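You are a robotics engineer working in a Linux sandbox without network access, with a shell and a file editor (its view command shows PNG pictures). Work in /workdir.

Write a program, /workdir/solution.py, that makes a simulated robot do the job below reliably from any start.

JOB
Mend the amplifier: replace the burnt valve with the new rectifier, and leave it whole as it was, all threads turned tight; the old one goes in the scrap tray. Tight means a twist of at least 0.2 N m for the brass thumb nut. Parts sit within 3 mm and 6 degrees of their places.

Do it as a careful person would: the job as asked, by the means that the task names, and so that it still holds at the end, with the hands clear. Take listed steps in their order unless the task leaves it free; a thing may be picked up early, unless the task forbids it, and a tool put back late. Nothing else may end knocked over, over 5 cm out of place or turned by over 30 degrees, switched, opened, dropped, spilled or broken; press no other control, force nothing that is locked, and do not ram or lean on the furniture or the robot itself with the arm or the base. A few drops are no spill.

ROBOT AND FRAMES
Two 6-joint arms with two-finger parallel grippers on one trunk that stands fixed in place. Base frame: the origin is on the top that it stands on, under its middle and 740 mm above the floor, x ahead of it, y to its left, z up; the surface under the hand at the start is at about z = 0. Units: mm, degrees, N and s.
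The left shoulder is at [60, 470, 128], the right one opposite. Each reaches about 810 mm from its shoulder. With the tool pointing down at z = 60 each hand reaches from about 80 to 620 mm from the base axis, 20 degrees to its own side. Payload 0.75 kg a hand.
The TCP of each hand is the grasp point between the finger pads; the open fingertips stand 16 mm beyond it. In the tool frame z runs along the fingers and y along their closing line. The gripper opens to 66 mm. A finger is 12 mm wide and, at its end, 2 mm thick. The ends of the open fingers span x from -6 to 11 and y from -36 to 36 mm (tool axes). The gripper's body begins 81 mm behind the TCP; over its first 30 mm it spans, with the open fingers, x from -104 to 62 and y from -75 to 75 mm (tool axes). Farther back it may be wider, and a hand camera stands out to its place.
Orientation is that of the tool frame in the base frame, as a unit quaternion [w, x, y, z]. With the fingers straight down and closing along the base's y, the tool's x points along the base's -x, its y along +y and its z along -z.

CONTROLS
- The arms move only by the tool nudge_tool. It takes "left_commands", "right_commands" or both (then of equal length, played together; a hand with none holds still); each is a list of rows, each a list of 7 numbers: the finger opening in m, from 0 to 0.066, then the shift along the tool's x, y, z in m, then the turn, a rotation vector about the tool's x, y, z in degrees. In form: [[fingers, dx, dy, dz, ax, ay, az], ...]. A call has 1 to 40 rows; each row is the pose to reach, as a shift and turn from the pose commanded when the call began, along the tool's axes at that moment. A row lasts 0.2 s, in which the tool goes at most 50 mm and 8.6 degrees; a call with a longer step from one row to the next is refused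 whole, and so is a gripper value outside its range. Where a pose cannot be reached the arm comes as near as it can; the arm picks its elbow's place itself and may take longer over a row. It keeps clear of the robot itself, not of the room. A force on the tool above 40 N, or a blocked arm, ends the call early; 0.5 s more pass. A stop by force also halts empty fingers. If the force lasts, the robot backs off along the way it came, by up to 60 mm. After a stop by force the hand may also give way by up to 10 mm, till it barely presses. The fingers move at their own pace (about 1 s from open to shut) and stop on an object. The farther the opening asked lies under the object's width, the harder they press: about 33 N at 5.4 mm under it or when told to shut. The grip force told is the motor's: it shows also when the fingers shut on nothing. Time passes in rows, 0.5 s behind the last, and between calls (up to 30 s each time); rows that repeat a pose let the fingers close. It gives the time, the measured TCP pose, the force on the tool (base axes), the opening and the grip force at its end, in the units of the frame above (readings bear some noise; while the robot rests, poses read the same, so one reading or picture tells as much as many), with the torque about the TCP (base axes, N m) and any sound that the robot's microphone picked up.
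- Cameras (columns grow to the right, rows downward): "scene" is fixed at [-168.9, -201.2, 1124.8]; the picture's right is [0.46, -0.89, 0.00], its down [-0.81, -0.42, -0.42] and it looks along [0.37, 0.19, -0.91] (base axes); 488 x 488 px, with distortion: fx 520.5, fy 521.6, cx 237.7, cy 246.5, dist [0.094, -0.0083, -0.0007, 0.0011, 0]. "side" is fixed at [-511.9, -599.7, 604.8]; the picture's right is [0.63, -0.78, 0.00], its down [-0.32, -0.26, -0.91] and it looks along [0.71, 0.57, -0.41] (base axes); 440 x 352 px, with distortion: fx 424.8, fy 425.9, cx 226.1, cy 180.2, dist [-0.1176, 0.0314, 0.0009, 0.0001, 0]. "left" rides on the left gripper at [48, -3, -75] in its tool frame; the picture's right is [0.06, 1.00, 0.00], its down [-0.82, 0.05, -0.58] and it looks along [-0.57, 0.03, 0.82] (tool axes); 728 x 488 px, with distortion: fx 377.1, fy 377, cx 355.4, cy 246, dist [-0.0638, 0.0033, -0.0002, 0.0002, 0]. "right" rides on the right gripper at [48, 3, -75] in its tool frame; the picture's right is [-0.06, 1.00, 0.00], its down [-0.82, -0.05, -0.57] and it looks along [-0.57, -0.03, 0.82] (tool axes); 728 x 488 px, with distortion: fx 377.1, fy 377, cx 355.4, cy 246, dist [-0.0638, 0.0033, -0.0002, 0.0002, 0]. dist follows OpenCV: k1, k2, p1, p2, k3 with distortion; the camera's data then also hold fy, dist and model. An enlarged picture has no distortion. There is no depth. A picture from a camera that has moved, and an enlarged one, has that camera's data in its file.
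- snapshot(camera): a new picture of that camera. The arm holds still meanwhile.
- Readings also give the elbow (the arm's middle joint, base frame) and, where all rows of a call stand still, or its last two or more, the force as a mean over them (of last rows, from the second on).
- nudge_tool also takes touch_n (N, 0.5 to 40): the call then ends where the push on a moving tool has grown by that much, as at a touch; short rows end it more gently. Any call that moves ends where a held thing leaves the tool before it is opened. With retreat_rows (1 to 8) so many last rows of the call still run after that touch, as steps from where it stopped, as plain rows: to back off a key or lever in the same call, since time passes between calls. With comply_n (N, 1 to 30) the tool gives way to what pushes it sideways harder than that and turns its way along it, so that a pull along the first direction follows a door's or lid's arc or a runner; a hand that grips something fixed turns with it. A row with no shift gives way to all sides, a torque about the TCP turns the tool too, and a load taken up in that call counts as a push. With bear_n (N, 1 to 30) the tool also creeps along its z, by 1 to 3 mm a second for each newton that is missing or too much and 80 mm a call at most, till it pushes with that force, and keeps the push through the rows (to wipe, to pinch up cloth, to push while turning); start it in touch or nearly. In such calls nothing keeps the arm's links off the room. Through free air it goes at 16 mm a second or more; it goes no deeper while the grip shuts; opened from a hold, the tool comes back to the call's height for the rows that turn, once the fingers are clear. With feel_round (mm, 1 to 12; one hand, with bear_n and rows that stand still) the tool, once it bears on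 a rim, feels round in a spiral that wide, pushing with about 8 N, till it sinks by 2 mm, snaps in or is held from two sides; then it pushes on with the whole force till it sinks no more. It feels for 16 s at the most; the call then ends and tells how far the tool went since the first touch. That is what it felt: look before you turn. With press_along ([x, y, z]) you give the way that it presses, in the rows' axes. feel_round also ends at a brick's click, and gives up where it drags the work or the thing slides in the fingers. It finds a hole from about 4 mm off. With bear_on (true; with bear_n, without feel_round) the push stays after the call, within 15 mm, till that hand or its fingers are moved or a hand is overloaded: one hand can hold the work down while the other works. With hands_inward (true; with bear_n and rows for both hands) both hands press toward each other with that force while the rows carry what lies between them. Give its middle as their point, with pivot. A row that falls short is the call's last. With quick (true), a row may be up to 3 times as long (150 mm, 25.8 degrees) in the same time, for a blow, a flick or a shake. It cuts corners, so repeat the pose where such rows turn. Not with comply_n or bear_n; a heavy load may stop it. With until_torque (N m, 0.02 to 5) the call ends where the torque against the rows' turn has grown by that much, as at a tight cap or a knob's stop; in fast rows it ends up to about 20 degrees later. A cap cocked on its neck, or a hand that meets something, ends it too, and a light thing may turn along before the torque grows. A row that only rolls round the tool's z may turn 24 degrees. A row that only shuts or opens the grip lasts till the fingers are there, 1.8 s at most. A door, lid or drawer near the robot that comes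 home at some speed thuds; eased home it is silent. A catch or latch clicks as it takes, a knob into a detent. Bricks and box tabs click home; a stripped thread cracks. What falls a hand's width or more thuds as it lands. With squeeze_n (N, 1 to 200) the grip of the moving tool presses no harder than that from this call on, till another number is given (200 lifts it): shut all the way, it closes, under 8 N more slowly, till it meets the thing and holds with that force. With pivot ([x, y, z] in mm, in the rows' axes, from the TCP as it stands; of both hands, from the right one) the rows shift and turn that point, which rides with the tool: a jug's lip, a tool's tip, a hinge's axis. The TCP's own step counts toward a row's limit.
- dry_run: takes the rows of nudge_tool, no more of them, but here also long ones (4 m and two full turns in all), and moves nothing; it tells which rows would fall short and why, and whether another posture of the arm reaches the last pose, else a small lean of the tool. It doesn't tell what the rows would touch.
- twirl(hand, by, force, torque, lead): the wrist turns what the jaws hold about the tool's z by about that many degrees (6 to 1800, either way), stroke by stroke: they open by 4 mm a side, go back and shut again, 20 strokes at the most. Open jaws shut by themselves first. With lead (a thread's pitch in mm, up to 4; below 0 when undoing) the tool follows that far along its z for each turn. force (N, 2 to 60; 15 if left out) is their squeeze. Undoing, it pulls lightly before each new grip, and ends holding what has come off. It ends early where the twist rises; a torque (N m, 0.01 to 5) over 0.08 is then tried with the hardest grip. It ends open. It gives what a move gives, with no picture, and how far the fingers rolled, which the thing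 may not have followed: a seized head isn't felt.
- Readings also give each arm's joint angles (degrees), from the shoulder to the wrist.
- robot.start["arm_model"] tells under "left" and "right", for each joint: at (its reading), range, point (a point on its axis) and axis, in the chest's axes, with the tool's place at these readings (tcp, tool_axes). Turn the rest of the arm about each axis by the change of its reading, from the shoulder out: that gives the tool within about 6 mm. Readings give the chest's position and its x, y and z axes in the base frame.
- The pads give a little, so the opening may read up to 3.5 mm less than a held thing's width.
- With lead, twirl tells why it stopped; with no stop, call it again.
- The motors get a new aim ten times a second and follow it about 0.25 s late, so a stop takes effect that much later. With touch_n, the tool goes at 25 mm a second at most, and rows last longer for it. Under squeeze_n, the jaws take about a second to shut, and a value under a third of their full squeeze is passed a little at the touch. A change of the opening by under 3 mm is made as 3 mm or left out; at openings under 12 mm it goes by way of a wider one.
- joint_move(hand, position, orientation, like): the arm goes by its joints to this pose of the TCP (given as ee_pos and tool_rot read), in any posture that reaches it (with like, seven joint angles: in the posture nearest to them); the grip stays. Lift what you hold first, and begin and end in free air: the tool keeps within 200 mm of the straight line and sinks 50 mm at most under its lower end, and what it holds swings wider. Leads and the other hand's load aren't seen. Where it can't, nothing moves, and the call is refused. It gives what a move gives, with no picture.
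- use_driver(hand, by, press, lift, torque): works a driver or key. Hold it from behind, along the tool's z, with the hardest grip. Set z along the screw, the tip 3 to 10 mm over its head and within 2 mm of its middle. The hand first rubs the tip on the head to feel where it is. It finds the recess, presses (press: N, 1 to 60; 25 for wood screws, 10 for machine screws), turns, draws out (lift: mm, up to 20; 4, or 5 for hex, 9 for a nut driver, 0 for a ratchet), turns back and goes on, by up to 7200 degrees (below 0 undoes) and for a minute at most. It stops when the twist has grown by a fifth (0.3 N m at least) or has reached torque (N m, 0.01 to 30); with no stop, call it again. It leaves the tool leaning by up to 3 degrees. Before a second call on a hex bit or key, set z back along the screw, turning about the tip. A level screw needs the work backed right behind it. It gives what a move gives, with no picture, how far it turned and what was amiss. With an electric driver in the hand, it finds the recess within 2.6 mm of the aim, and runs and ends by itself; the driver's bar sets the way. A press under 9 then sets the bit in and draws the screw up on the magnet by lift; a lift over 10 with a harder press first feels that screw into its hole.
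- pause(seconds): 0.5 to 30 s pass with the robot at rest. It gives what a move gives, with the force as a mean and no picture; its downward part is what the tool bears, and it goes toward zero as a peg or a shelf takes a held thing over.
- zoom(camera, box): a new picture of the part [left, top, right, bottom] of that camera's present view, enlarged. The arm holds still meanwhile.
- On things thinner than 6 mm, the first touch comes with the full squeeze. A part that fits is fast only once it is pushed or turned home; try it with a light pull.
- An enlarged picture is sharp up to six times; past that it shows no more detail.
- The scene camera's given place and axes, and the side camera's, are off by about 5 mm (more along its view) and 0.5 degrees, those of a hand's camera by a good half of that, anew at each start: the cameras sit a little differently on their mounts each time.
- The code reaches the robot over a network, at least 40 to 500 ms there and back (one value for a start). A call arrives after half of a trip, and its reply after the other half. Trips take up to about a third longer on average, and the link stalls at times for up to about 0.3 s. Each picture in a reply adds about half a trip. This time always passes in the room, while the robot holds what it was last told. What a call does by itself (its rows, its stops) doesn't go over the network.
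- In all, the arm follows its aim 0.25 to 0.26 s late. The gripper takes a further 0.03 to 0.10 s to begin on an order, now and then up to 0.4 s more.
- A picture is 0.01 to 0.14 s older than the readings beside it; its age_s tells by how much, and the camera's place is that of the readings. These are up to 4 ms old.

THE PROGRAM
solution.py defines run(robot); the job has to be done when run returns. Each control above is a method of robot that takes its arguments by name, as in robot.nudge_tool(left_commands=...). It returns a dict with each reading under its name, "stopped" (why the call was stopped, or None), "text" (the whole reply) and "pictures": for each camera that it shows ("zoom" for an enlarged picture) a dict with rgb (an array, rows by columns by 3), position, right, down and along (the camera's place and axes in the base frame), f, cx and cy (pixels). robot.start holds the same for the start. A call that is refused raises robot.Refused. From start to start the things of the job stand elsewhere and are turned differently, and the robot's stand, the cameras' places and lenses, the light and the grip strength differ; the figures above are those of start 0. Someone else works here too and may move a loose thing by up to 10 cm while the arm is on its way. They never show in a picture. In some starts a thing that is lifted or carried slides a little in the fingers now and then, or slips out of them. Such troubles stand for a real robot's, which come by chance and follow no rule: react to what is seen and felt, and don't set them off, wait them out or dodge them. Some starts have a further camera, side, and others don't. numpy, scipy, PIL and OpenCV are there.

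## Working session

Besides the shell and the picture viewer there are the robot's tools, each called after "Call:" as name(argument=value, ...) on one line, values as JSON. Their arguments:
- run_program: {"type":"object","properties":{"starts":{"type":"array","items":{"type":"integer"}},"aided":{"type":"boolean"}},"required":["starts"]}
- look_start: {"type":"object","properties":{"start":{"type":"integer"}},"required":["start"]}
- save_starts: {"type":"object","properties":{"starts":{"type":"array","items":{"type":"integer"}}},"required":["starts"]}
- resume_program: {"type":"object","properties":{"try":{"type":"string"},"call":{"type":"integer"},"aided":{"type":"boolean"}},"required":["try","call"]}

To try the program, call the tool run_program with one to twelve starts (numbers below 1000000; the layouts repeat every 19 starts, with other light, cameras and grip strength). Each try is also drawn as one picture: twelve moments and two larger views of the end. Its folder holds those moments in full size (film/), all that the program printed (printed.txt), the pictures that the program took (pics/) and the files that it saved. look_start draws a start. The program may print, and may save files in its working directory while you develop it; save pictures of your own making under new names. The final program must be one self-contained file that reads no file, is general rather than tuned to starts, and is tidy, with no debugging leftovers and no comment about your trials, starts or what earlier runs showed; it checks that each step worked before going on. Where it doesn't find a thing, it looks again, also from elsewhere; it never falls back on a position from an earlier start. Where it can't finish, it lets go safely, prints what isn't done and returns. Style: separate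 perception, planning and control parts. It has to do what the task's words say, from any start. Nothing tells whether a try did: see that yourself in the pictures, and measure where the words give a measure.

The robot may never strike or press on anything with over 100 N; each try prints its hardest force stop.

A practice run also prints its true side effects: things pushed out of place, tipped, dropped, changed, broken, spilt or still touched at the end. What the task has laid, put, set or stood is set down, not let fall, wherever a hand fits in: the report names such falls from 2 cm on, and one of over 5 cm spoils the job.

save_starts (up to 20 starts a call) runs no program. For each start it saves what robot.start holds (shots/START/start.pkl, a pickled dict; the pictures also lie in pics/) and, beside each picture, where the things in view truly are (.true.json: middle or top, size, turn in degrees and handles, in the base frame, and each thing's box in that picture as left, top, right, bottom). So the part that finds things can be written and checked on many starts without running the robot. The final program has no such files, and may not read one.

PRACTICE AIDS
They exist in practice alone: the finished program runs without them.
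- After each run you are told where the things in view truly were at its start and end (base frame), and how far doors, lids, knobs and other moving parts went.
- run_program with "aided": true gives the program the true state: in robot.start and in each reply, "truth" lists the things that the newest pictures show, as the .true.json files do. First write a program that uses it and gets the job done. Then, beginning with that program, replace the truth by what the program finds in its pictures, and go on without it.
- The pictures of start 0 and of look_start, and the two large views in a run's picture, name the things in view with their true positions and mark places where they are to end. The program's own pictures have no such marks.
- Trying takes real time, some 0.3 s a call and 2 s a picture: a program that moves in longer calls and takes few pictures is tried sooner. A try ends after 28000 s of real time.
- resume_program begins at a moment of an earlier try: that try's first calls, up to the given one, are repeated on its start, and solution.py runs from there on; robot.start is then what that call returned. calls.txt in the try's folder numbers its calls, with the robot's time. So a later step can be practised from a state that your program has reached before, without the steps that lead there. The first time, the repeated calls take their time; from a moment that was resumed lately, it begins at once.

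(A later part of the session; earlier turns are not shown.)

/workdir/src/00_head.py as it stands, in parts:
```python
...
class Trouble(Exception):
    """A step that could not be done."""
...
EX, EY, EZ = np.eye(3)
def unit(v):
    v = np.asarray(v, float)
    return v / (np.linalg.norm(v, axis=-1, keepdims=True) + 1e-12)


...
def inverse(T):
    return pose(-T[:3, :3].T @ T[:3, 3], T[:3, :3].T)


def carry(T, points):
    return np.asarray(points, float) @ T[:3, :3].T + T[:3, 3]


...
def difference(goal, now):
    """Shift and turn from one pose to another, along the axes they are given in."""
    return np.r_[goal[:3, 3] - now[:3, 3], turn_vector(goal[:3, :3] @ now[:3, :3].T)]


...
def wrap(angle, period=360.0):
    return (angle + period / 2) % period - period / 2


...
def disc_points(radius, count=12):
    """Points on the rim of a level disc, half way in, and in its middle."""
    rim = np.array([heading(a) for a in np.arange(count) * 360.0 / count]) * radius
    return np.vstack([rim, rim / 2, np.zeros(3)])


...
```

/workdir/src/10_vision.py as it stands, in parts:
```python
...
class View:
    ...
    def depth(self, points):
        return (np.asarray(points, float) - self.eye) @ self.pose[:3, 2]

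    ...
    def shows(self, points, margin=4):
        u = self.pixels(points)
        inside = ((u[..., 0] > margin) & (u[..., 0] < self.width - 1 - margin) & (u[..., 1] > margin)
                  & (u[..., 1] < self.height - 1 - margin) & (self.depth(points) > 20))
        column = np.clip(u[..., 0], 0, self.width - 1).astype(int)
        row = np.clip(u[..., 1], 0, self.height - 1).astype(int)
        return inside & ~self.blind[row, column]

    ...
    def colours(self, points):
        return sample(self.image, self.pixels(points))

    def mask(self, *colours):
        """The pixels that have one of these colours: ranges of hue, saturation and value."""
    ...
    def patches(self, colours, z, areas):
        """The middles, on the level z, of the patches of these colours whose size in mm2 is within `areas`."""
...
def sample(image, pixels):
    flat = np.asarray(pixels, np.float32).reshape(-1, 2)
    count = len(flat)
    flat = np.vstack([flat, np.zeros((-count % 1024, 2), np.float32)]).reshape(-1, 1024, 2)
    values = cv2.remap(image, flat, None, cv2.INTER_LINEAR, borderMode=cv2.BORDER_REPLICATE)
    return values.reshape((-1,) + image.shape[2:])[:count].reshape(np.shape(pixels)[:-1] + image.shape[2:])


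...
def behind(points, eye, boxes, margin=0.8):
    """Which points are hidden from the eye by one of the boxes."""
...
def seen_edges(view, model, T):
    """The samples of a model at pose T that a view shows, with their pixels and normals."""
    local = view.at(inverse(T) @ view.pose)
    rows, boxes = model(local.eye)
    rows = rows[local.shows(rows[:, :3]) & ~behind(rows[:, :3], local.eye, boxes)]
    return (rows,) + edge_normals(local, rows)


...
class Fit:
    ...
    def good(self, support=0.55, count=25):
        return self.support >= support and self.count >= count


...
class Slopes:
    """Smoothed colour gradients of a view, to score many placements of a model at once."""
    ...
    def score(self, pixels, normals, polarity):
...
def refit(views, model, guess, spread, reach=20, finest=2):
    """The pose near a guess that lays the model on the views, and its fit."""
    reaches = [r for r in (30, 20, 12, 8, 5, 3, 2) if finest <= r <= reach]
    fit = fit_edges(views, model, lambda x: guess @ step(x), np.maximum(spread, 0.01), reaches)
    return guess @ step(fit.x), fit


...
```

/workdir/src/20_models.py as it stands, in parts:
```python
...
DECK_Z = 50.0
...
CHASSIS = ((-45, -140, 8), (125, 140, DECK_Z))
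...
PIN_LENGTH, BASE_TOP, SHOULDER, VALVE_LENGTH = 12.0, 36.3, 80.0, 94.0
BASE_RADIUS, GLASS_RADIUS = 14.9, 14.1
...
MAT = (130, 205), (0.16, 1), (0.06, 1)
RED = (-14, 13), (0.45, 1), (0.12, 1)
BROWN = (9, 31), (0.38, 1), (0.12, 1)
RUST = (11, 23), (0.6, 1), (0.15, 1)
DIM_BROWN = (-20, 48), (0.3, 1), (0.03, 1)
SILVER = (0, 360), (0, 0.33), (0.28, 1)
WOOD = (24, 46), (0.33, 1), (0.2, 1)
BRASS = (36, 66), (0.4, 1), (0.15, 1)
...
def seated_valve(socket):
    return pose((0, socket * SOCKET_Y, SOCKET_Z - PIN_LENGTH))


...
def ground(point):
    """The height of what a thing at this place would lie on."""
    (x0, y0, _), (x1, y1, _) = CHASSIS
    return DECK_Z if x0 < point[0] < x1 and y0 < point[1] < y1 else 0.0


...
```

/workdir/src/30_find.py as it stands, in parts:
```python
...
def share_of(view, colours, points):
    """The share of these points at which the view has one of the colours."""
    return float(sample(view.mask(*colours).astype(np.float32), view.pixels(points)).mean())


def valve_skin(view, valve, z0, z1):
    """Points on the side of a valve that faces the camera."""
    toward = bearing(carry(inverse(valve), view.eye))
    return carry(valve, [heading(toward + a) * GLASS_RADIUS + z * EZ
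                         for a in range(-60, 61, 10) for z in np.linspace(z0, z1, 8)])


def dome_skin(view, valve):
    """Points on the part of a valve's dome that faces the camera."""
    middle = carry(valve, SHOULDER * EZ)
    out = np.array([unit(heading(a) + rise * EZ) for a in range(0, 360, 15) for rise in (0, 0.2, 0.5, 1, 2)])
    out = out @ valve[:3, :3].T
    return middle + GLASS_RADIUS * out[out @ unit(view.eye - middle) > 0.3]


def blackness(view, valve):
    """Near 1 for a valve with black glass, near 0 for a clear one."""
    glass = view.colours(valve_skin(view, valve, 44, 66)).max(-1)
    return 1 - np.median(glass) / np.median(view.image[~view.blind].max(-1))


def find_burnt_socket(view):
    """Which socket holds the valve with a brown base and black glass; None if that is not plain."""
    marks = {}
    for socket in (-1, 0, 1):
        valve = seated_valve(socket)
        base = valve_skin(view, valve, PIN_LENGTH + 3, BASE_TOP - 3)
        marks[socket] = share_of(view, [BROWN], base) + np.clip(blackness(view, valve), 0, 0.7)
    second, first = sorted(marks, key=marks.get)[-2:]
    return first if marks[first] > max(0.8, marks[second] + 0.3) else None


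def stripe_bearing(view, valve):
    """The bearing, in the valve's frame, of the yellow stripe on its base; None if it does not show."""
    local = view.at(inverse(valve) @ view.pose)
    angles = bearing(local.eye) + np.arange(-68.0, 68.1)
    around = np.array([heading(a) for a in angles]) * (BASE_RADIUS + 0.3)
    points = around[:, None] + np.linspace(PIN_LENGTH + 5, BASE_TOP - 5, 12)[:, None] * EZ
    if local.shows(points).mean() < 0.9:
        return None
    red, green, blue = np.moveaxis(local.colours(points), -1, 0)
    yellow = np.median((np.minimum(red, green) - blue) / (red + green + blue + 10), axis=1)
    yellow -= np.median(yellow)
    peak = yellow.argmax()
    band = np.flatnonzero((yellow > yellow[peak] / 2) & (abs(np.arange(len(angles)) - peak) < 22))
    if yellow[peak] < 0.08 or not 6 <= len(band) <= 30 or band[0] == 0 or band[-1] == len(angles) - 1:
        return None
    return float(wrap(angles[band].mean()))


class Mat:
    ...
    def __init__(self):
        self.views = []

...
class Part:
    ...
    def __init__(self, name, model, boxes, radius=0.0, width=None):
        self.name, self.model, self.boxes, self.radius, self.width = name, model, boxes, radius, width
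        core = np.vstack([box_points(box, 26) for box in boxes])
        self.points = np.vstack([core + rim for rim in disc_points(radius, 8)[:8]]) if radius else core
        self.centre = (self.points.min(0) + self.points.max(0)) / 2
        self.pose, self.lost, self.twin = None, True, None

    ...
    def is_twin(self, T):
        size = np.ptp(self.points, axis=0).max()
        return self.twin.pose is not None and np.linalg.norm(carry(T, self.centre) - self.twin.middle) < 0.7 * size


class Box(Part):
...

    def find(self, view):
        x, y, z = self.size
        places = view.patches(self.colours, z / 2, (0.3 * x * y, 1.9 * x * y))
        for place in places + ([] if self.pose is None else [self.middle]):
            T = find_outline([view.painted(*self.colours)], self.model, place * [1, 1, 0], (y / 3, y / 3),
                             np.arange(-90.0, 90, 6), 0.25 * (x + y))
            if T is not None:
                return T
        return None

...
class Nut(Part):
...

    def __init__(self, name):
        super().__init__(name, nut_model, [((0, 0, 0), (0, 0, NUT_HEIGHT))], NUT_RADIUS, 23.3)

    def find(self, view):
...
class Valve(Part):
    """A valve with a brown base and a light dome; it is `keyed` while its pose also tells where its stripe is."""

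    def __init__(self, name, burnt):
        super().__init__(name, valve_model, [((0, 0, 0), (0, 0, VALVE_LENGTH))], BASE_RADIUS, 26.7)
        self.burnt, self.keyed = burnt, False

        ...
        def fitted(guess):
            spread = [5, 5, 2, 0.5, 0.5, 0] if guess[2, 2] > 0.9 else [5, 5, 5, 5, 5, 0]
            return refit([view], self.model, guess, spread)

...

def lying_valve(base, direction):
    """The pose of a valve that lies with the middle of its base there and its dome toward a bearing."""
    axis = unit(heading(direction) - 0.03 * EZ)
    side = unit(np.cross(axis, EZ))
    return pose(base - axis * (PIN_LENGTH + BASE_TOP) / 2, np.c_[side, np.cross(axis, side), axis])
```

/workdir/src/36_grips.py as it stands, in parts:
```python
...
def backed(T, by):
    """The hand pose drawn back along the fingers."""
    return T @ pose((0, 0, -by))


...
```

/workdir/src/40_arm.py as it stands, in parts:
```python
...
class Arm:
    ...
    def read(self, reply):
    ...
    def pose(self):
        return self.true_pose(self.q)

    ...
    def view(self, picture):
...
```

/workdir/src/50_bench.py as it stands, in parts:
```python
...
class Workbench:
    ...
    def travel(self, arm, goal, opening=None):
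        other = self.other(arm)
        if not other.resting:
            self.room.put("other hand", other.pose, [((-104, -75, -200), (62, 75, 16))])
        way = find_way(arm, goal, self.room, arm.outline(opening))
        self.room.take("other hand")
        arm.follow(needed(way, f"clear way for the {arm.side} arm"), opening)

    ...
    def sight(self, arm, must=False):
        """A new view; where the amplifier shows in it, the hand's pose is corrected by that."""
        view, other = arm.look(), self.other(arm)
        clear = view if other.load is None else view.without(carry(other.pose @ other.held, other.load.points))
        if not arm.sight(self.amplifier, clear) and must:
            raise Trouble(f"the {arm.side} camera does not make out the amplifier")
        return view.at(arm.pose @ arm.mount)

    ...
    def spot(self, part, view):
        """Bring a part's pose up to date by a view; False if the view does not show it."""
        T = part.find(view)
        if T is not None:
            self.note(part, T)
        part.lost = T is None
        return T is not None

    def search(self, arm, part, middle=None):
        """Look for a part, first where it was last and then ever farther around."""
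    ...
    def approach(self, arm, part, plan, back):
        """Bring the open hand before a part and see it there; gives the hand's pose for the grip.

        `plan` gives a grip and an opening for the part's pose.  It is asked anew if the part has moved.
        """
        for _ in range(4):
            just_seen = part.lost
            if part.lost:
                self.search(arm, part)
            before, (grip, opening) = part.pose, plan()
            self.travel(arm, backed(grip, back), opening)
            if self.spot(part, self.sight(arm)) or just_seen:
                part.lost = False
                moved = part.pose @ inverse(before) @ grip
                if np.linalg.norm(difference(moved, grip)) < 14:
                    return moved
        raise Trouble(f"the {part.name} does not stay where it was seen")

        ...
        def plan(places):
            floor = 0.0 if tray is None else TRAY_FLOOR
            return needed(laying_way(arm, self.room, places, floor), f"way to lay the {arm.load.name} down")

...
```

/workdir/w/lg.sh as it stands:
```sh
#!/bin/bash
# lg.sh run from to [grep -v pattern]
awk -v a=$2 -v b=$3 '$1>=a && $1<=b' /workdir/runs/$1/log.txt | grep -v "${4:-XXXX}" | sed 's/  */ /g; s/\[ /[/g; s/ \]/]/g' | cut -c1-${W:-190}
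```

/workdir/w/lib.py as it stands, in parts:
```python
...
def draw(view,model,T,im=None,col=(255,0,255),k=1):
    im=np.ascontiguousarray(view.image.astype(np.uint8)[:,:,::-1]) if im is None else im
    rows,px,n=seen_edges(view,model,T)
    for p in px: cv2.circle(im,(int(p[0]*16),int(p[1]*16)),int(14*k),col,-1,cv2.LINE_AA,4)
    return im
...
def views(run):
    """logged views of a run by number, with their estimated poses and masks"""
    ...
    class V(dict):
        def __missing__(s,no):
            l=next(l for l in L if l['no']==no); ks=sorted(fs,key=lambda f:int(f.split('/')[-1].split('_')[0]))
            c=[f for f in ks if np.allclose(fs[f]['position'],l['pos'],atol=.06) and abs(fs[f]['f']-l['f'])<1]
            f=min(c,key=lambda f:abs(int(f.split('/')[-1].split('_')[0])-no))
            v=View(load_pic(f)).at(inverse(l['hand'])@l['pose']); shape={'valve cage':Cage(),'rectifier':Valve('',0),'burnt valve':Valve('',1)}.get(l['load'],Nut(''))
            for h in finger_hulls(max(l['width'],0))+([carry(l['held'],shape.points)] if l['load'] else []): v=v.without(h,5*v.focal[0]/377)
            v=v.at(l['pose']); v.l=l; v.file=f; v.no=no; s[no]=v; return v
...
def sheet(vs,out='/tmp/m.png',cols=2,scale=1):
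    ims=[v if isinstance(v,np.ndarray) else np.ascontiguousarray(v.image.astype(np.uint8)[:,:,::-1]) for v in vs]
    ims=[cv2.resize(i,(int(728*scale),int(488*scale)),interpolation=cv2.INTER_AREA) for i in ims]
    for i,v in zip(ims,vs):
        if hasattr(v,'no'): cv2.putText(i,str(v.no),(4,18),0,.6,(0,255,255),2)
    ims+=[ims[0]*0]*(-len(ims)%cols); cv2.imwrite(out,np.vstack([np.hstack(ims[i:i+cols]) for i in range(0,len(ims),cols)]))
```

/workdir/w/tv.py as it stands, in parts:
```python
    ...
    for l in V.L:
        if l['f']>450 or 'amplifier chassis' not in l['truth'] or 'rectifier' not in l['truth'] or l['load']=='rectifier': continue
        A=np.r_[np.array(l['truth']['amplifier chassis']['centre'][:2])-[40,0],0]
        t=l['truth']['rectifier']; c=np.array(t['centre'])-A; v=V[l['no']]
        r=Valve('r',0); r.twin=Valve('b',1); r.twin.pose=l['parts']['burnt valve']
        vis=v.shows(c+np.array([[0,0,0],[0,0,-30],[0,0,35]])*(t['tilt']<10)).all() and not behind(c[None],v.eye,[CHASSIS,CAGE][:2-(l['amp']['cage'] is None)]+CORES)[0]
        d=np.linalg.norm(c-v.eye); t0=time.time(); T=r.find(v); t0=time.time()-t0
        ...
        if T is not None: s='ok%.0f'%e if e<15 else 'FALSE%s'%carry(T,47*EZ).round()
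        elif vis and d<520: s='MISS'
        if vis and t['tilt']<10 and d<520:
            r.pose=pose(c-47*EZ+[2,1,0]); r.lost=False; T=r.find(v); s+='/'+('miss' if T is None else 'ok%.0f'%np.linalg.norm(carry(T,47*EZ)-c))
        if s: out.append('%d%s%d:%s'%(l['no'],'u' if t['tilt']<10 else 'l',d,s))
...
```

```bash
cd /workdir; export OMP_NUM_THREADS=1; cat > /tmp/a.py <<'E'
exec(open('/workdir/w/lib.py').read())
V=views('024_start38'); W=views('024_start39'); X=views('024_start52'); Y=views('024_start45')
print([(l['no'],l['call']) for l in W.L][-7:],[(l['no'],l['call']) for l in X.L][-9:],[(l['no'],l['call'],l['load']) for l in Y.L][20:55])
sheet([V[41],V[43],V[44],V[45],W[24],V[24]],cols=3,scale=.7)
E
python3 /tmp/a.py; grep -n "burnt_socket" runs/02[34]*/log.txt | cut -c1-150; W=200 w/lg.sh 024_start52 203 216 '^ *[0-9]* *[0-9]* *\. \|settle\|>travel\|pic '
```

```text
[(22, 131), (23, 144), (24, 147), (25, 153), (26, 159), (27, 165), (28, 171)] [(21, 134), (22, 151), (23, 164), (24, 167), (25, 169), (26, 194), (27, 196), (28, 207), (29, 211)] [(23, 146, 'valve cage'), (24, 158, None), (25, 160, None), (26, 162, None), (27, 179, 'burnt valve'), (28, 182, 'burnt valve'), (29, 194, None), (30, 197, None), (31, 203, 'rectifier'), (32, 206, 'rectifier'), (33, 220, None), (34, 222, None), (35, 223, None), (36, 225, None), (37, 226, None), (38, 229, None), (39, 230, None), (40, 232, None), (41, 242, 'rectifier'), (42, 246, 'rectifier'), (43, 247, 'rectifier'), (44, 267, None), (45, 269, None), (46, 271, None), (47, 272, None), (48, 276, None), (49, 278, None), (50, 288, 'valve cage'), (51, 290, None), (52, 292, 'valve cage'), (53, 293, None), (54, 294, None), (55, 303, None), (56, 304, None), (57, 311, None)]
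runs/023_start19/log.txt:369: 176   552 =find_burnt_socket pic24 -> 0  
runs/023_start26/log.txt:329: 154   571 =find_burnt_socket pic24 -> 0  
runs/023_start33/log.txt:361: 168   631 =find_burnt_socket pic24 -> 0  
runs/024_start38/log.txt:343: 162   584 =find_burnt_socket pic24 -> 0  
runs/024_start39/log.txt:322: 147   549 =find_burnt_socket pic24 -> None  
runs/024_start39/log.txt:336: 153   555 =find_burnt_socket pic25 -> None  
runs/024_start39/log.txt:350: 159   561 =find_burnt_socket pic26 -> None  
runs/024_start39/log.txt:364: 165   568 =find_burnt_socket pic27 -> None  
runs/024_start39/log.txt:378: 171   574 =find_burnt_socket pic28 -> None  
runs/024_start45/log.txt:348: 160   567 =find_burnt_socket pic25 -> 0  
runs/024_start52/log.txt:354: 167   587 =find_burnt_socket pic24 -> 0  
 205 646 >look_at R [100.4 -276.4 15.3] 260
 207 650 sight R True 0.75/53 moved [-0.1 -0.3 0.3 -0.1 -0. 0.1]
 207 650 =look_at -> pic28 
 207 650 =spot burnt valve pic28 -> True mid [99.2 -275.7 18.7] true [99. -276. 18.] yaw -3.0 tilt 92 
 207 650 fits 0.96/122
 207 650 =spot scrap tray pic28 -> True mid [100. -280. 15.1] true [100. -280. 15.] yaw -90.0 tilt 0 
 207 650 fits 0.98/99 0.95/96 0.87/86
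 207 650 #### STEP 6 put the new rectifier in
 207 650 >rest R
 208 653 >take_lying L rectifier True
 208 653 >approach L rectifier 50
 208 653 =lying_grip L rectifier True -> None 
 208 653 =lying_grip L rectifier False -> (T([127.8 185.9 22.3] b6.9 z[-14.6 -9.1 -1.]),42) 
 211 664 sight L True 0.94/99 moved [-0.4 -1.1 0.3 -0.1 0. -0.]
 211 664 =spot rectifier pic29 -> True mid [55.1 172.2 16.2] true [100. 180. 15.] yaw 95.0 tilt 92 
 211 664 fits 0.82/102 0.12/15 0.24/30 0.34/41 0.44/53 0.60/72 0.55/67
 211 664 =lying_grip L rectifier True -> None 
 211 664 =lying_grip L rectifier False -> None 
 211 664 !! TROUBLE found no grip for the rectifier
 211 664 RECOVER 211: found no grip for the rectifier @put_rectifier_in>take_lying>approach>plan>needed
 215 677 >rest R
 215 677 >take_lying L rectifier True
 215 677 >approach L rectifier 50
 215 677 =lying_grip L rectifier True -> None 
 215 677 =lying_grip L rectifier False -> None 
 215 677 !! TROUBLE found no grip for the rectifier
 215 677 RECOVER 215: found no grip for the rectifier @put_rectifier_in>take_lying>approach>plan>needed
```

View /tmp/m.png

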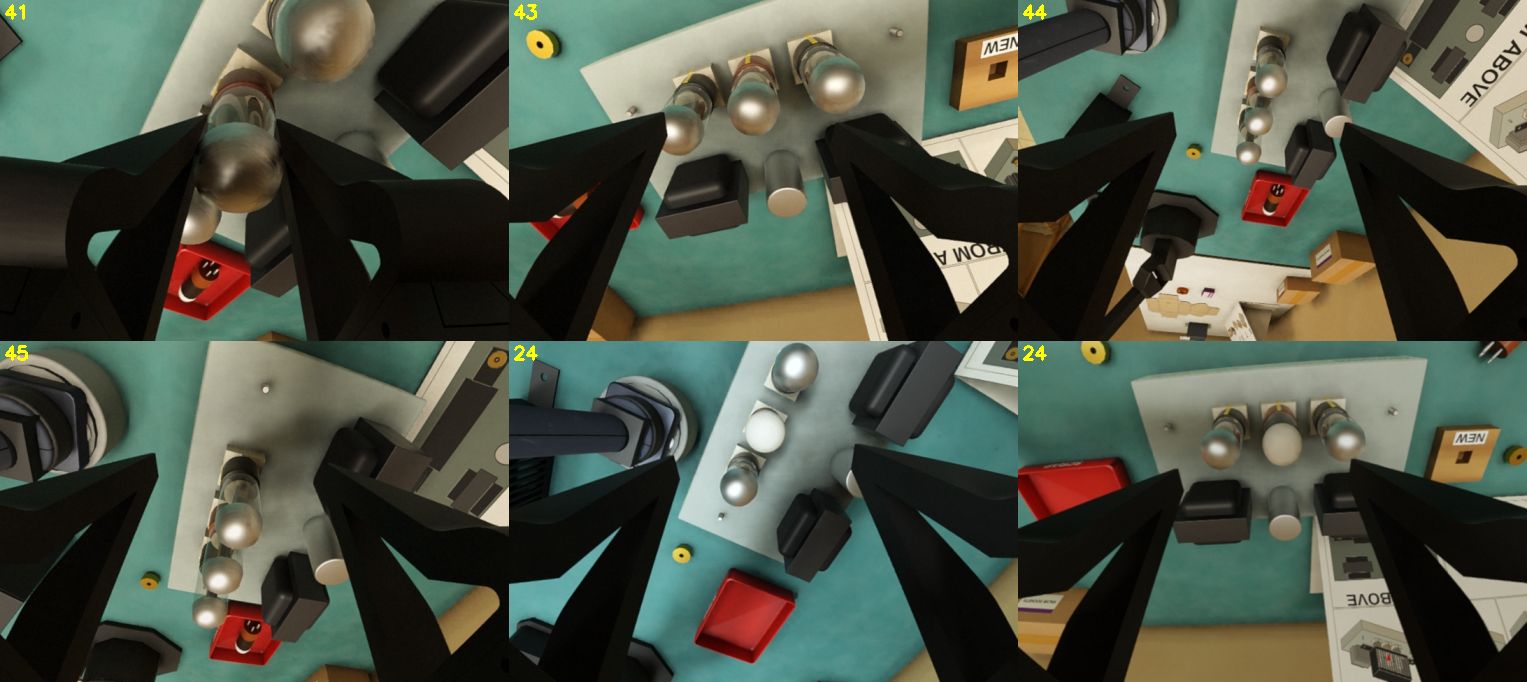

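```bash
cd /workdir; export OMP_NUM_THREADS=1; cat > /tmp/a.py <<'E'
exec(open('/workdir/w/lib.py').read())
X=views('024_start52'); v=X[29]; T,f=refit([v],valve_model,v.l['parts']['rectifier'],[5,5,5,5,5,0])
def hsv(v,P):
    P=P[v.shows(P)]
    if len(P)<5: return np.full(3,np.nan)
    c=np.median(v.colours(P),0); h=cv2.cvtColor(c[None,None].astype(np.float32)/255,cv2.COLOR_RGB2HSV)[0,0]; h[0]=wrap(h[0]); return h
print(hsv(v,dome_skin(v,T)),hsv(v,valve_skin(v,T,15,33)),hsv(v,valve_skin(v,T,61,80)))
sheet([draw(v,valve_model,T)],cols=1)
for run in sorted(glob.glob('/workdir/runs/02[34]_*')):
    V=views(run.split('/')[-1]); n=0
    for l in V.L:
        if l['amp']['cage'] is None and l['f']<450 and l['load'] is None and l['truth'].get('burnt valve',{}).get('tilt',99)<5 and abs(l['truth']['burnt valve']['centre'][2]-99)<2 and l.get('sighted') and np.linalg.norm(l['pose'][:3,3])<420:
            v=V[l['no']]; o=[]
            if not all(v.shows(dome_skin(v,seated_valve(k))).mean()>.6 for k in(-1,0,1)): continue
            for k in(-1,0,1):
                T=seated_valve(k); P=dome_skin(v,T); P=carry(T,80*EZ)+(P-carry(T,80*EZ))*.9; c=v.colours(P[v.shows(P)]).mean(1); a,b,d=np.percentile(c,[15,50,97]); 
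                o.append('%.2f %.2f'%(a/d,b/255))
            print(run[-2:],l['no'],l['pose'][:3,3].round(),' | '.join(o)); n+=1
            if n>2: break
E
python3 /tmp/a.py
```

```text
[53.21  0.26  0.31] [16.46  0.86  0.44] [51.24  0.21  0.33]
19 24 [-70.  -0. 324.] 0.36 0.39 | 0.82 0.54 | 0.34 0.41
19 25 [-21.  49. 247.] 0.48 0.28 | 0.75 0.54 | 0.38 0.51
26 24 [-95. -55. 299.] 0.45 0.56 | 0.75 0.92 | 0.48 0.68
26 25 [-32. -50. 249.] 0.43 0.45 | 0.67 0.50 | 0.39 0.54
33 24 [-69.   2. 319.] 0.36 0.43 | 0.83 0.71 | 0.38 0.46
33 25 [-22.  44. 249.] 0.31 0.39 | 0.75 0.58 | 0.41 0.46
33 26 [-13. -96. 380.] 0.47 0.56 | 0.84 0.96 | 0.44 0.57
38 24 [-67.  -4. 321.] 0.40 0.37 | 0.86 0.58 | 0.37 0.40
38 25 [-21.  47. 247.] 0.34 0.33 | 0.79 0.49 | 0.39 0.41
39 24 [-10.  19. 326.] 0.39 0.46 | 0.88 0.91 | 0.42 0.48
39 25 [-10.  20. 325.] 0.38 0.46 | 0.88 0.90 | 0.41 0.49
39 26 [-10.  18. 325.] 0.38 0.45 | 0.89 0.89 | 0.41 0.49
45 25 [-100.  -56.  300.] 0.37 0.41 | 0.76 0.76 | 0.34 0.44
45 26 [-34. -52. 243.] 0.35 0.36 | 0.81 0.56 | 0.29 0.45
52 24 [-67.   4. 317.] 0.33 0.36 | 0.78 0.71 | 0.33 0.36
```

View /tmp/m.png

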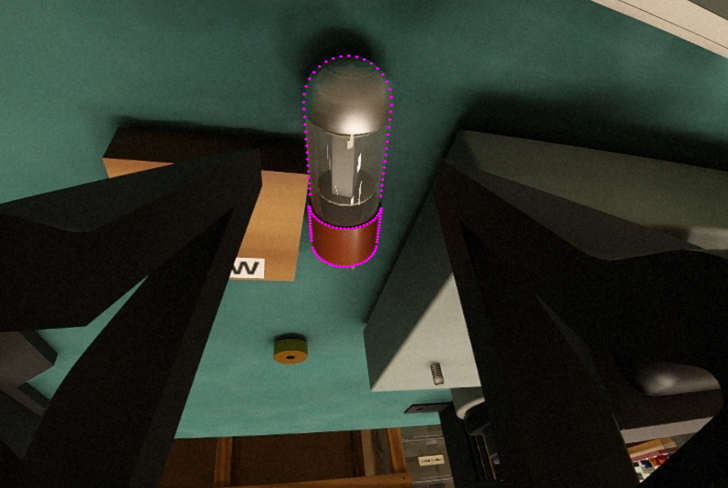

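```bash
cd /workdir; export OMP_NUM_THREADS=1; python3 - <<'E'
p='src/20_models.py'; s=open(p).read()
s=s.replace("SILVER = (0, 360), (0, 0.33), (0.28, 1)\n","GREY = (0, 360), (0, 0.2), (0.18, 1)\nBEIGE = (15, 115), (0, 0.42), (0.18, 1)\n")
open(p,'w').write(s)
p='src/30_find.py'; s=open(p).read()
a=s.index('def blackness'); b=s.index('def stripe_bearing')
s=s[:a]+'''def find_burnt_socket(view):
    """Which socket holds the valve whose dome is chalk white, not silver; None if that is not plain."""
    evenness = {}
    for socket in (-1, 0, 1):
        points = dome_skin(view, seated_valve(socket))
        if view.shows(points).mean() < 0.6:
            return None
        dull, bright = np.percentile(view.colours(points[view.shows(points)]).mean(1), [15, 97])
        evenness[socket] = dull / bright
    second, first = sorted(evenness.values())[-2:]
    return max(evenness, key=evenness.get) if first > max(0.55, second + 0.12) else None


'''+s[b:]
s=s.replace("return middle + GLASS_RADIUS * out[out @","return middle + 0.9 * GLASS_RADIUS * out[out @")
a=s.index('    def find(self, view):\n        slopes = Slopes(view, 2.0)'); b=s.index('def lying_valve')
s=s[:a]+'''    def fitted(self, view, guess):
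        return refit([view], self.model, guess, [5, 5, 2, 0.5, 0.5, 0] if guess[2, 2] > 0.9 else [5, 5, 5, 5, 5, 0])

    def find(self, view):
        if self.pose is not None:
            T, fit = self.fitted(view, self.pose)
            base = share_of(view, [DIM_BROWN], valve_skin(view, T, PIN_LENGTH + 3, BASE_TOP - 3))
            if fit.good(0.68, 45) or (fit.good(0.52, 35) and base > 0.5):
                return T
        self.keyed = False
        return self.find_anew(view)

    def find_anew(self, view):
        slopes = Slopes(view, 2.0)
        brown, light, wood = (view.mask(*c).astype(np.float32) for c in ([DIM_BROWN], [GREY, BEIGE], [WOOD]))

        def merit(T):
            rows, pixels, normals = seen_edges(view, self.model, T)
            if len(rows) < 80:
                return -1.0
            base, dome, glass = (sample(mask, view.pixels(points)).mean() for mask, points in (
                (brown, valve_skin(view, T, PIN_LENGTH + 3, BASE_TOP - 3)), (light, dome_skin(view, T)),
                (wood, valve_skin(view, T, BASE_TOP + 25, SHOULDER))))
            return slopes.score(pixels, normals, rows[:, 9]) + min(base, 0.4 + dome) - glass

        def plausible(T):
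            middle = carry(T, self.centre)
            if self.is_twin(T) or behind(middle[None], view.eye, [CHASSIS])[0]:
                return False
            return ground(middle) or share_of(view, [MAT, RED], middle * [1, 1, 0] + disc_points(55)[:12]) > 0.15

        guesses = []
        for z, colour in itertools.product((0.0, DECK_Z), (BROWN, RUST)):
            for base in view.patches([colour], z + BASE_RADIUS, (150, 1300)):
                if ground(base) == z:
                    guesses += sorted((lying_valve(base, d) for d in range(0, 360, 8)), key=merit)[-3:]
        for base in view.patches([DIM_BROWN], 24, (100, 1300)):
            away = unit((base - view.eye) * [1, 1, 0])
            if not behind(base[None], view.eye, [CHASSIS])[0]:
                guesses.append(max((pose(base + by * away - 24 * EZ) for by in range(0, 18, 3)), key=merit))
        found = [self.fitted(view, guess) for guess in sorted(guesses, key=merit)[-6:]]
        found = [(fit.support + merit(T), T) for T, fit in found if fit.good(0.65, 55) and plausible(T)]
        return max([(1.7, None)] + found, key=lambda pair: pair[0])[1]


'''+s[b:]
open(p,'w').write(s)
p='w/tv.py'; s=open(p).read()
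s=s.replace("if vis and t['tilt']<10 and d<520:","if vis and d<520 and l['parts']['rectifier'] is not None and np.linalg.norm(carry(l['parts']['rectifier'],47*EZ)-c)<8:").replace("r.pose=pose(c-47*EZ+[2,1,0])","r.pose=l['parts']['rectifier']").replace("and not behind(c[None]","and (l['amp']['cage'] is None or c[2]<80) and not behind(c[None]")
s=s.replace("elif vis and d<520: s='MISS'","elif vis and d<520 and c[2]<80: s='MISS'")
open(p,'w').write(s)
E
grep -n "burnt" src/30_find.py src/60_job.py | grep -i "\.burnt\b" | head -20; (python3 w/tv.py 023_start19 023_start20 023_start26 024_start38 024_start52 & python3 w/tv.py 023_start33 024_start39 024_start45; wait)
```

```text
src/30_find.py:190:        self.burnt, self.keyed = burnt, False
src/60_job.py:24:        self.cage, self.burnt, self.rectifier = Cage(), Valve("burnt valve", True), Valve("rectifier", False)
src/60_job.py:25:        for one, other in (self.nuts.values(), (self.burnt, self.rectifier)):
src/60_job.py:65:        self.room.put("valves", np.eye(4), [carry(seated_valve(socket), self.burnt.boxes[0])
src/60_job.py:365:        if not valve.upright or not (valve.keyed or valve.burnt):
src/60_job.py:396:        arm, valve, tray = self.alone(self.right), self.burnt, self.trayTraceback (most recent call last):
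  File "/workdir/w/tv.py", line 12, in <module>
    d=np.linalg.norm(c-v.eye); t0=time.time(); T=r.find(v); t0=time.time()-t0
                                                 ~~~~~~^^^
  File "src", line 837, in find
  File "src", line 862, in find_anew
  File "src", line 847, in merit
  File "src", line 847, in <genexpr>
  File "src", line 250, in sample
cv2.error: OpenCV(4.12.0) /io/opencv/modules/imgproc/src/imgwarp.cpp:1703: error: (-215:Assertion failed) !_map1.empty() in function 'remap'

Traceback (most recent call last):
  File "/workdir/w/tv.py", line 12, in <module>
    d=np.linalg.norm(c-v.eye); t0=time.time(); T=r.find(v); t0=time.time()-t0
                                                 ~~~~~~^^^
  File "src", line 837, in find
  File "src", line 868, in find_anew
  File "src", line 847, in merit
  File "src", line 847, in <genexpr>
  File "src", line 250, in sample
cv2.error: OpenCV(4.12.0) /io/opencv/modules/imgproc/src/imgwarp.cpp:1703: error: (-215:Assertion failed) !_map1.empty() in function 'remap'
```

```bash
cd /workdir; export OMP_NUM_THREADS=1; python3 - <<'E'
p='src/30_find.py'; s=open(p).read()
s=s.replace("    return middle + 0.9 * GLASS_RADIUS * out[out @ unit(view.eye - middle) > 0.3]","    facing = out @ unit(view.eye - middle)\n    return middle + 0.9 * GLASS_RADIUS * out[facing >= min(0.3, facing.max())]")
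s=s.replace('''    def __init__(self, name, burnt):
        super().__init__(name, valve_model, [((0, 0, 0), (0, 0, VALVE_LENGTH))], BASE_RADIUS, 26.7)
        self.burnt, self.keyed = burnt, False''','''    def __init__(self, name):
        super().__init__(name, valve_model, [((0, 0, 0), (0, 0, VALVE_LENGTH))], BASE_RADIUS, 26.7)
        self.keyed = False''')
open(p,'w').write(s)
p='src/60_job.py'; s=open(p).read()
s=s.replace('Valve("burnt valve", True), Valve("rectifier", False)','Valve("burnt valve"), Valve("rectifier")').replace("(valve.keyed or valve.burnt)","(valve.keyed or valve is self.burnt)")
open(p,'w').write(s)
E
sed -i "s/Valve('r',0)/Valve('r')/; s/Valve('b',1)/Valve('b')/" w/tv.py; sed -i "s/Valve('',0)/Valve('')/; s/Valve('',1)/Valve('')/" w/lib.py; grep -n "Valve(\|\.burnt\b" w/fake.py; (python3 w/tv.py 023_start19 023_start20 023_start26 024_start38 024_start52 & python3 w/tv.py 023_start33 024_start39 024_start45; wait)
```

```text
16:        s.parts={p.name:p for p in(Cage(),Valve('rectifier',0),Valve('burnt valve',1),Nut('left thumb nut'),Nut('right thumb nut'))}
023_start33 2l498:MISS 6l370:MISS 7l396:ok5 8l442:MISS 9l363:ok1 20l452:ok1/ok1 21l352:MISS/miss 26l471:MISS/ok5 31l154:MISS/ok5 34l163:ok5/ok1 35l140:ok3/ok1 38u158:FALSE[-165.  111.   43.] 39u184:ok1/ok1 40u294:ok1/ok1 41u320:ok1/ok1 42u293:ok3/ok3 43u351:ok1/ok4 44u302:ok1/ok1 46u383:ok2/ok2 47u341:ok2/ok2 48u181:ok2/ok3 49u293:ok2/ok2 50u319:ok1/ok1 51u295:ok3/ok3 52u348:ok2/ok1 53u183:ok3/ok3 54u295:ok2/ok2 55u317:ok1/ok1 56u296:ok3/ok3 57u345:ok2/ok3 58u181:ok3/ok3 59u295:ok2/ok3 60u318:ok1/ok2 61u298:ok4/ok4 62u350:ok2/ok3 63u181:ok3/ok3
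024_start39 6l394:MISS 7l378:MISS 8l476:ok1 10l234:MISS/ok3 11l225:MISS/ok4 22l405:MISS/ok4 23l420:ok9/ok2
024_start45 8l356:ok1 20l577:ok2 21l598:ok5 22l483:ok9/ok3 25l495:FALSE[-66. 339.  11.]/ok7 30l147:ok2/ok2 33u169:ok1/ok1 34u184:ok2/ok3 36u179:ok2/ok3 38u183:ok2/ok2 40u159:ok2/ok2 44u188:/ok4 45u290:/ok4 46u189:/ok4 51u384:/ok3 53u384:/ok4 55u383:/miss 57u383:/miss 59u278:/miss
023_start19 4l663:ok11 8l387:ok1 20l490:ok8/ok5 21l401:ok8/ok3 29l142:ok3/ok3 32u165:MISS/ok1 33u297:MISS/ok1 34u319:ok1/ok2 35u301:ok2/ok2 36u352:MISS/miss 38u331:ok1/ok1 45u687:ok3 47u629:ok3 48u480:ok10 53u446:MISS 63u681:FALSE[-111.  196.   15.] 65u625:ok1 72u593:ok3
023_start20 6l392:ok1 7l378:ok2 8l476:ok3 10l231:MISS/ok2 11l221:MISS/ok3
023_start26 2l637:ok2 8l355:ok1 20l578:ok5 21l486:ok5/ok5 38l631:ok13
024_start38 4l661:ok12 8l388:ok2 20l486:ok7/ok4 21l401:ok11/ok3 23l553:FALSE[10. 32. 63.] 29l148:ok3/ok3 32u169:ok1/ok1 33u188:ok2/ok2 35u184:ok2/ok2 37u185:ok1/ok2 39u159:ok2/ok2 43u182:/ok3 44u300:/miss
024_start52 2l500:MISS 7l397:ok2 8l440:MISS 9l364:ok2 20l452:ok1/ok2 21l350:MISS/miss 29l148:MISS/ok1
```

```bash
cd /workdir; export OMP_NUM_THREADS=1; cat > /tmp/a.py <<'E'
exec(open('/workdir/w/lib.py').read())
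ft=Valve.fitted; ims=[]
def fitted(s,v,g):
    T,f=ft(s,v,g); C.append((T,f)); return T,f
Valve.fitted=fitted
for run,nos in (('023_start33',[6,31,38]),('024_start39',[6,7]),('023_start19',[32,33,36,63]),('024_start52',[29]),('024_start45',[25]),('024_start38',[23])):
  V=views(run)
  for no in nos:
    v=V[no]; l=v.l; A=np.r_[np.array(l['truth']['amplifier chassis']['centre'][:2])-[40,0],0]; c=np.array(l['truth']['rectifier']['centre'])-A
    C=[]; r=Valve('r'); r.twin=Valve('b'); r.twin.pose=l['parts']['burnt valve']; R=r.find(v); sl=Slopes(v,2.)
    C.sort(key=lambda p:-p[1].support); o=[]
    for T,f in C[:2]:
        rows,px,n=seen_edges(v,valve_model,T)
        o.append('d%.0f %s s%.2f/%d n%d e%.2f b%.2f d%.2f w%.2f'%(np.linalg.norm(carry(T,47*EZ)-c),'up' if T[2,2]>.9 else 'ly',f.support,f.count,len(rows),sl.score(px,n,rows[:,9]),share_of(v,[DIM_BROWN],valve_skin(v,T,15,33)),share_of(v,[GREY,BEIGE],dome_skin(v,T)),share_of(v,[WOOD],valve_skin(v,T,61,80))))
    print(run[-2:],no,R is not None,' | '.join(o)); im=draw(v,valve_model,C[0][0]) if C else v; ims.append(im)
sheet(ims,cols=4,scale=.52)
E
python3 /tmp/a.py
```

```text
33 6 False d31 ly s0.45/40 n89 e0.25 b0.98 d0.96 w0.00 | d32 ly s0.44/40 n90 e0.29 b0.99 d0.99 w0.00
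33 31 False d16 ly s0.38/47 n123 e0.46 b1.00 d0.64 w0.00 | d20 ly s0.37/46 n123 e0.47 b0.00 d1.00 w0.13
33 38 True d23 up s0.70/61 n87 e0.42 b1.00 d0.78 w0.02 | d128 ly s0.42/30 n72 e0.45 b1.00 d0.86 w0.00
39 6 False d4 ly s0.86/61 n70 e0.50 b0.99 d0.68 w0.00 | d3 ly s0.86/61 n70 e0.50 b0.99 d0.68 w0.00
39 7 False d3 ly s0.64/81 n127 e0.38 b0.58 d0.86 w0.00 | d3 ly s0.63/80 n127 e0.37 b0.59 d0.86 w0.00
19 32 False d1 up s0.65/61 n94 e0.65 b1.00 d1.00 w0.01 | d355 up s0.41/32 n79 e0.24 b0.44 d0.38 w0.00
19 33 False d464 ly s0.58/74 n127 e0.20 b0.84 d1.00 w0.00 | d473 ly s0.43/54 n125 e0.18 b1.00 d0.73 w0.34
19 36 False d5 up s0.56/70 n125 e0.56 b0.49 d0.71 w0.00 | d323 up s0.43/40 n93 e0.49 b0.16 d0.68 w0.00
19 63 True d2 up s0.85/85 n100 e0.41 b0.98 d0.94 w0.00 | d49 ly s0.81/95 n117 e0.84 b0.71 d1.00 w0.00
52 29 False d1 ly s0.54/67 n123 e0.64 b0.94 d0.98 w0.14 | d6 ly s0.52/64 n123 e0.46 b0.81 d0.83 w0.11
45 25 True d44 ly s0.74/79 n107 e0.39 b1.00 d0.84 w0.00 | d44 ly s0.72/77 n107 e0.39 b1.00 d0.84 w0.00
38 23 True d241 ly s0.71/61 n88 e0.43 b0.99 d1.00 w0.00 | d241 ly s0.71/61 n88 e0.43 b0.99 d1.00 w0.00
```

View /tmp/m.png

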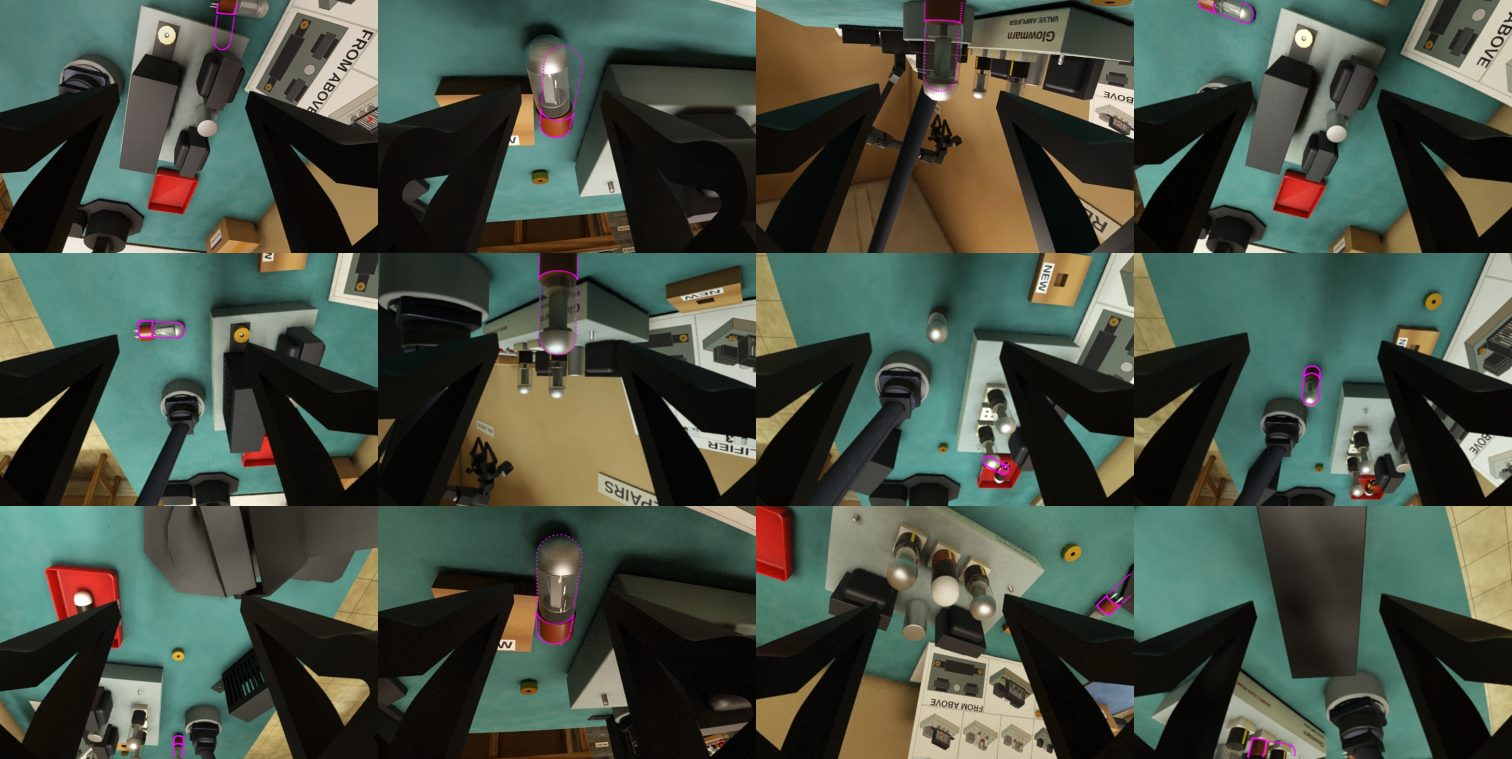

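```bash
cd /workdir; export OMP_NUM_THREADS=1; python3 - <<'E'
p='src/30_find.py'; s=open(p).read()
s=s.replace('''            if self.is_twin(T) or behind(middle[None], view.eye, [CHASSIS])[0]:
                return False
''','''            if (self.is_twin(T) or behind(middle[None], view.eye, [CHASSIS])[0] or view.depth(middle) > 520
                    or view.shows(carry(T, self.points)).mean() < 0.8):
                return False
''')
s=s.replace("found = [self.fitted(view, guess) for guess in sorted(guesses, key=merit)[-6:]]","found = [self.fitted(view, self.fitted(view, guess)[0]) for guess in sorted(guesses, key=merit)[-6:]]")
s=s.replace("if len(rows) < 80:\n                return -1.0\n            base, dome","if len(rows) < 60:\n                return -1.0\n            base, dome")
open(p,'w').write(s)
p='src/50_bench.py'; s=open(p).read()
a=s.index("        for _ in range(4):\n            just_seen"); b=s.index("        raise Trouble(f\"the {part.name} does not stay")
s=s[:a]+'''        for _ in range(5):
            confirmed = False
            if part.lost:
                before = part.middle
                self.search(arm, part)
                confirmed = np.linalg.norm(part.middle - before) < 6
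            before, (grip, opening) = part.pose, plan()
            self.travel(arm, backed(grip, back), opening)
            if self.spot(part, self.sight(arm)) or confirmed:
                part.lost = False
                moved = part.pose @ inverse(before) @ grip
                if np.linalg.norm(difference(moved, grip)) < 14:
                    return moved
'''+s[b:]
open(p,'w').write(s)
E
sed -i "s/Valve('rectifier',0),Valve('burnt valve',1)/Valve('rectifier'),Valve('burnt valve')/" w/fake.py;  (python3 w/tv.py 023_start19 023_start20 023_start26 024_start38 024_start52 & python3 w/tv.py 023_start33 024_start39 024_start45; wait) | tr ' ' '\n' | grep -i "start\|miss\|false" | tr '\n' ' '
```

```text
023_start33 2l498:MISS 6l370:MISS 8l442:MISS 21l352:MISS/miss 26l471:MISS/ok5 31l154:MISS/ok5 35l140:MISS/ok1 024_start39 6l394:MISS 10l234:MISS/ok3 11l225:MISS/ok4 22l405:MISS/ok4 024_start45 25l495:MISS/ok7 30l147:MISS/ok2 55u383:/miss 57u383:/miss 59u278:/miss 023_start19 29l142:MISS/ok3 32u165:MISS/ok1 33u297:MISS/ok1 36u352:MISS/miss 38u331:MISS/ok1 53u446:MISS 023_start20 10l231:MISS/ok2 11l221:MISS/ok3 023_start26 024_start38 23l553:FALSE[ 32u169:MISS/ok1 44u300:/miss 024_start52 2l500:MISS 8l440:MISS 21l350:MISS/miss 
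```

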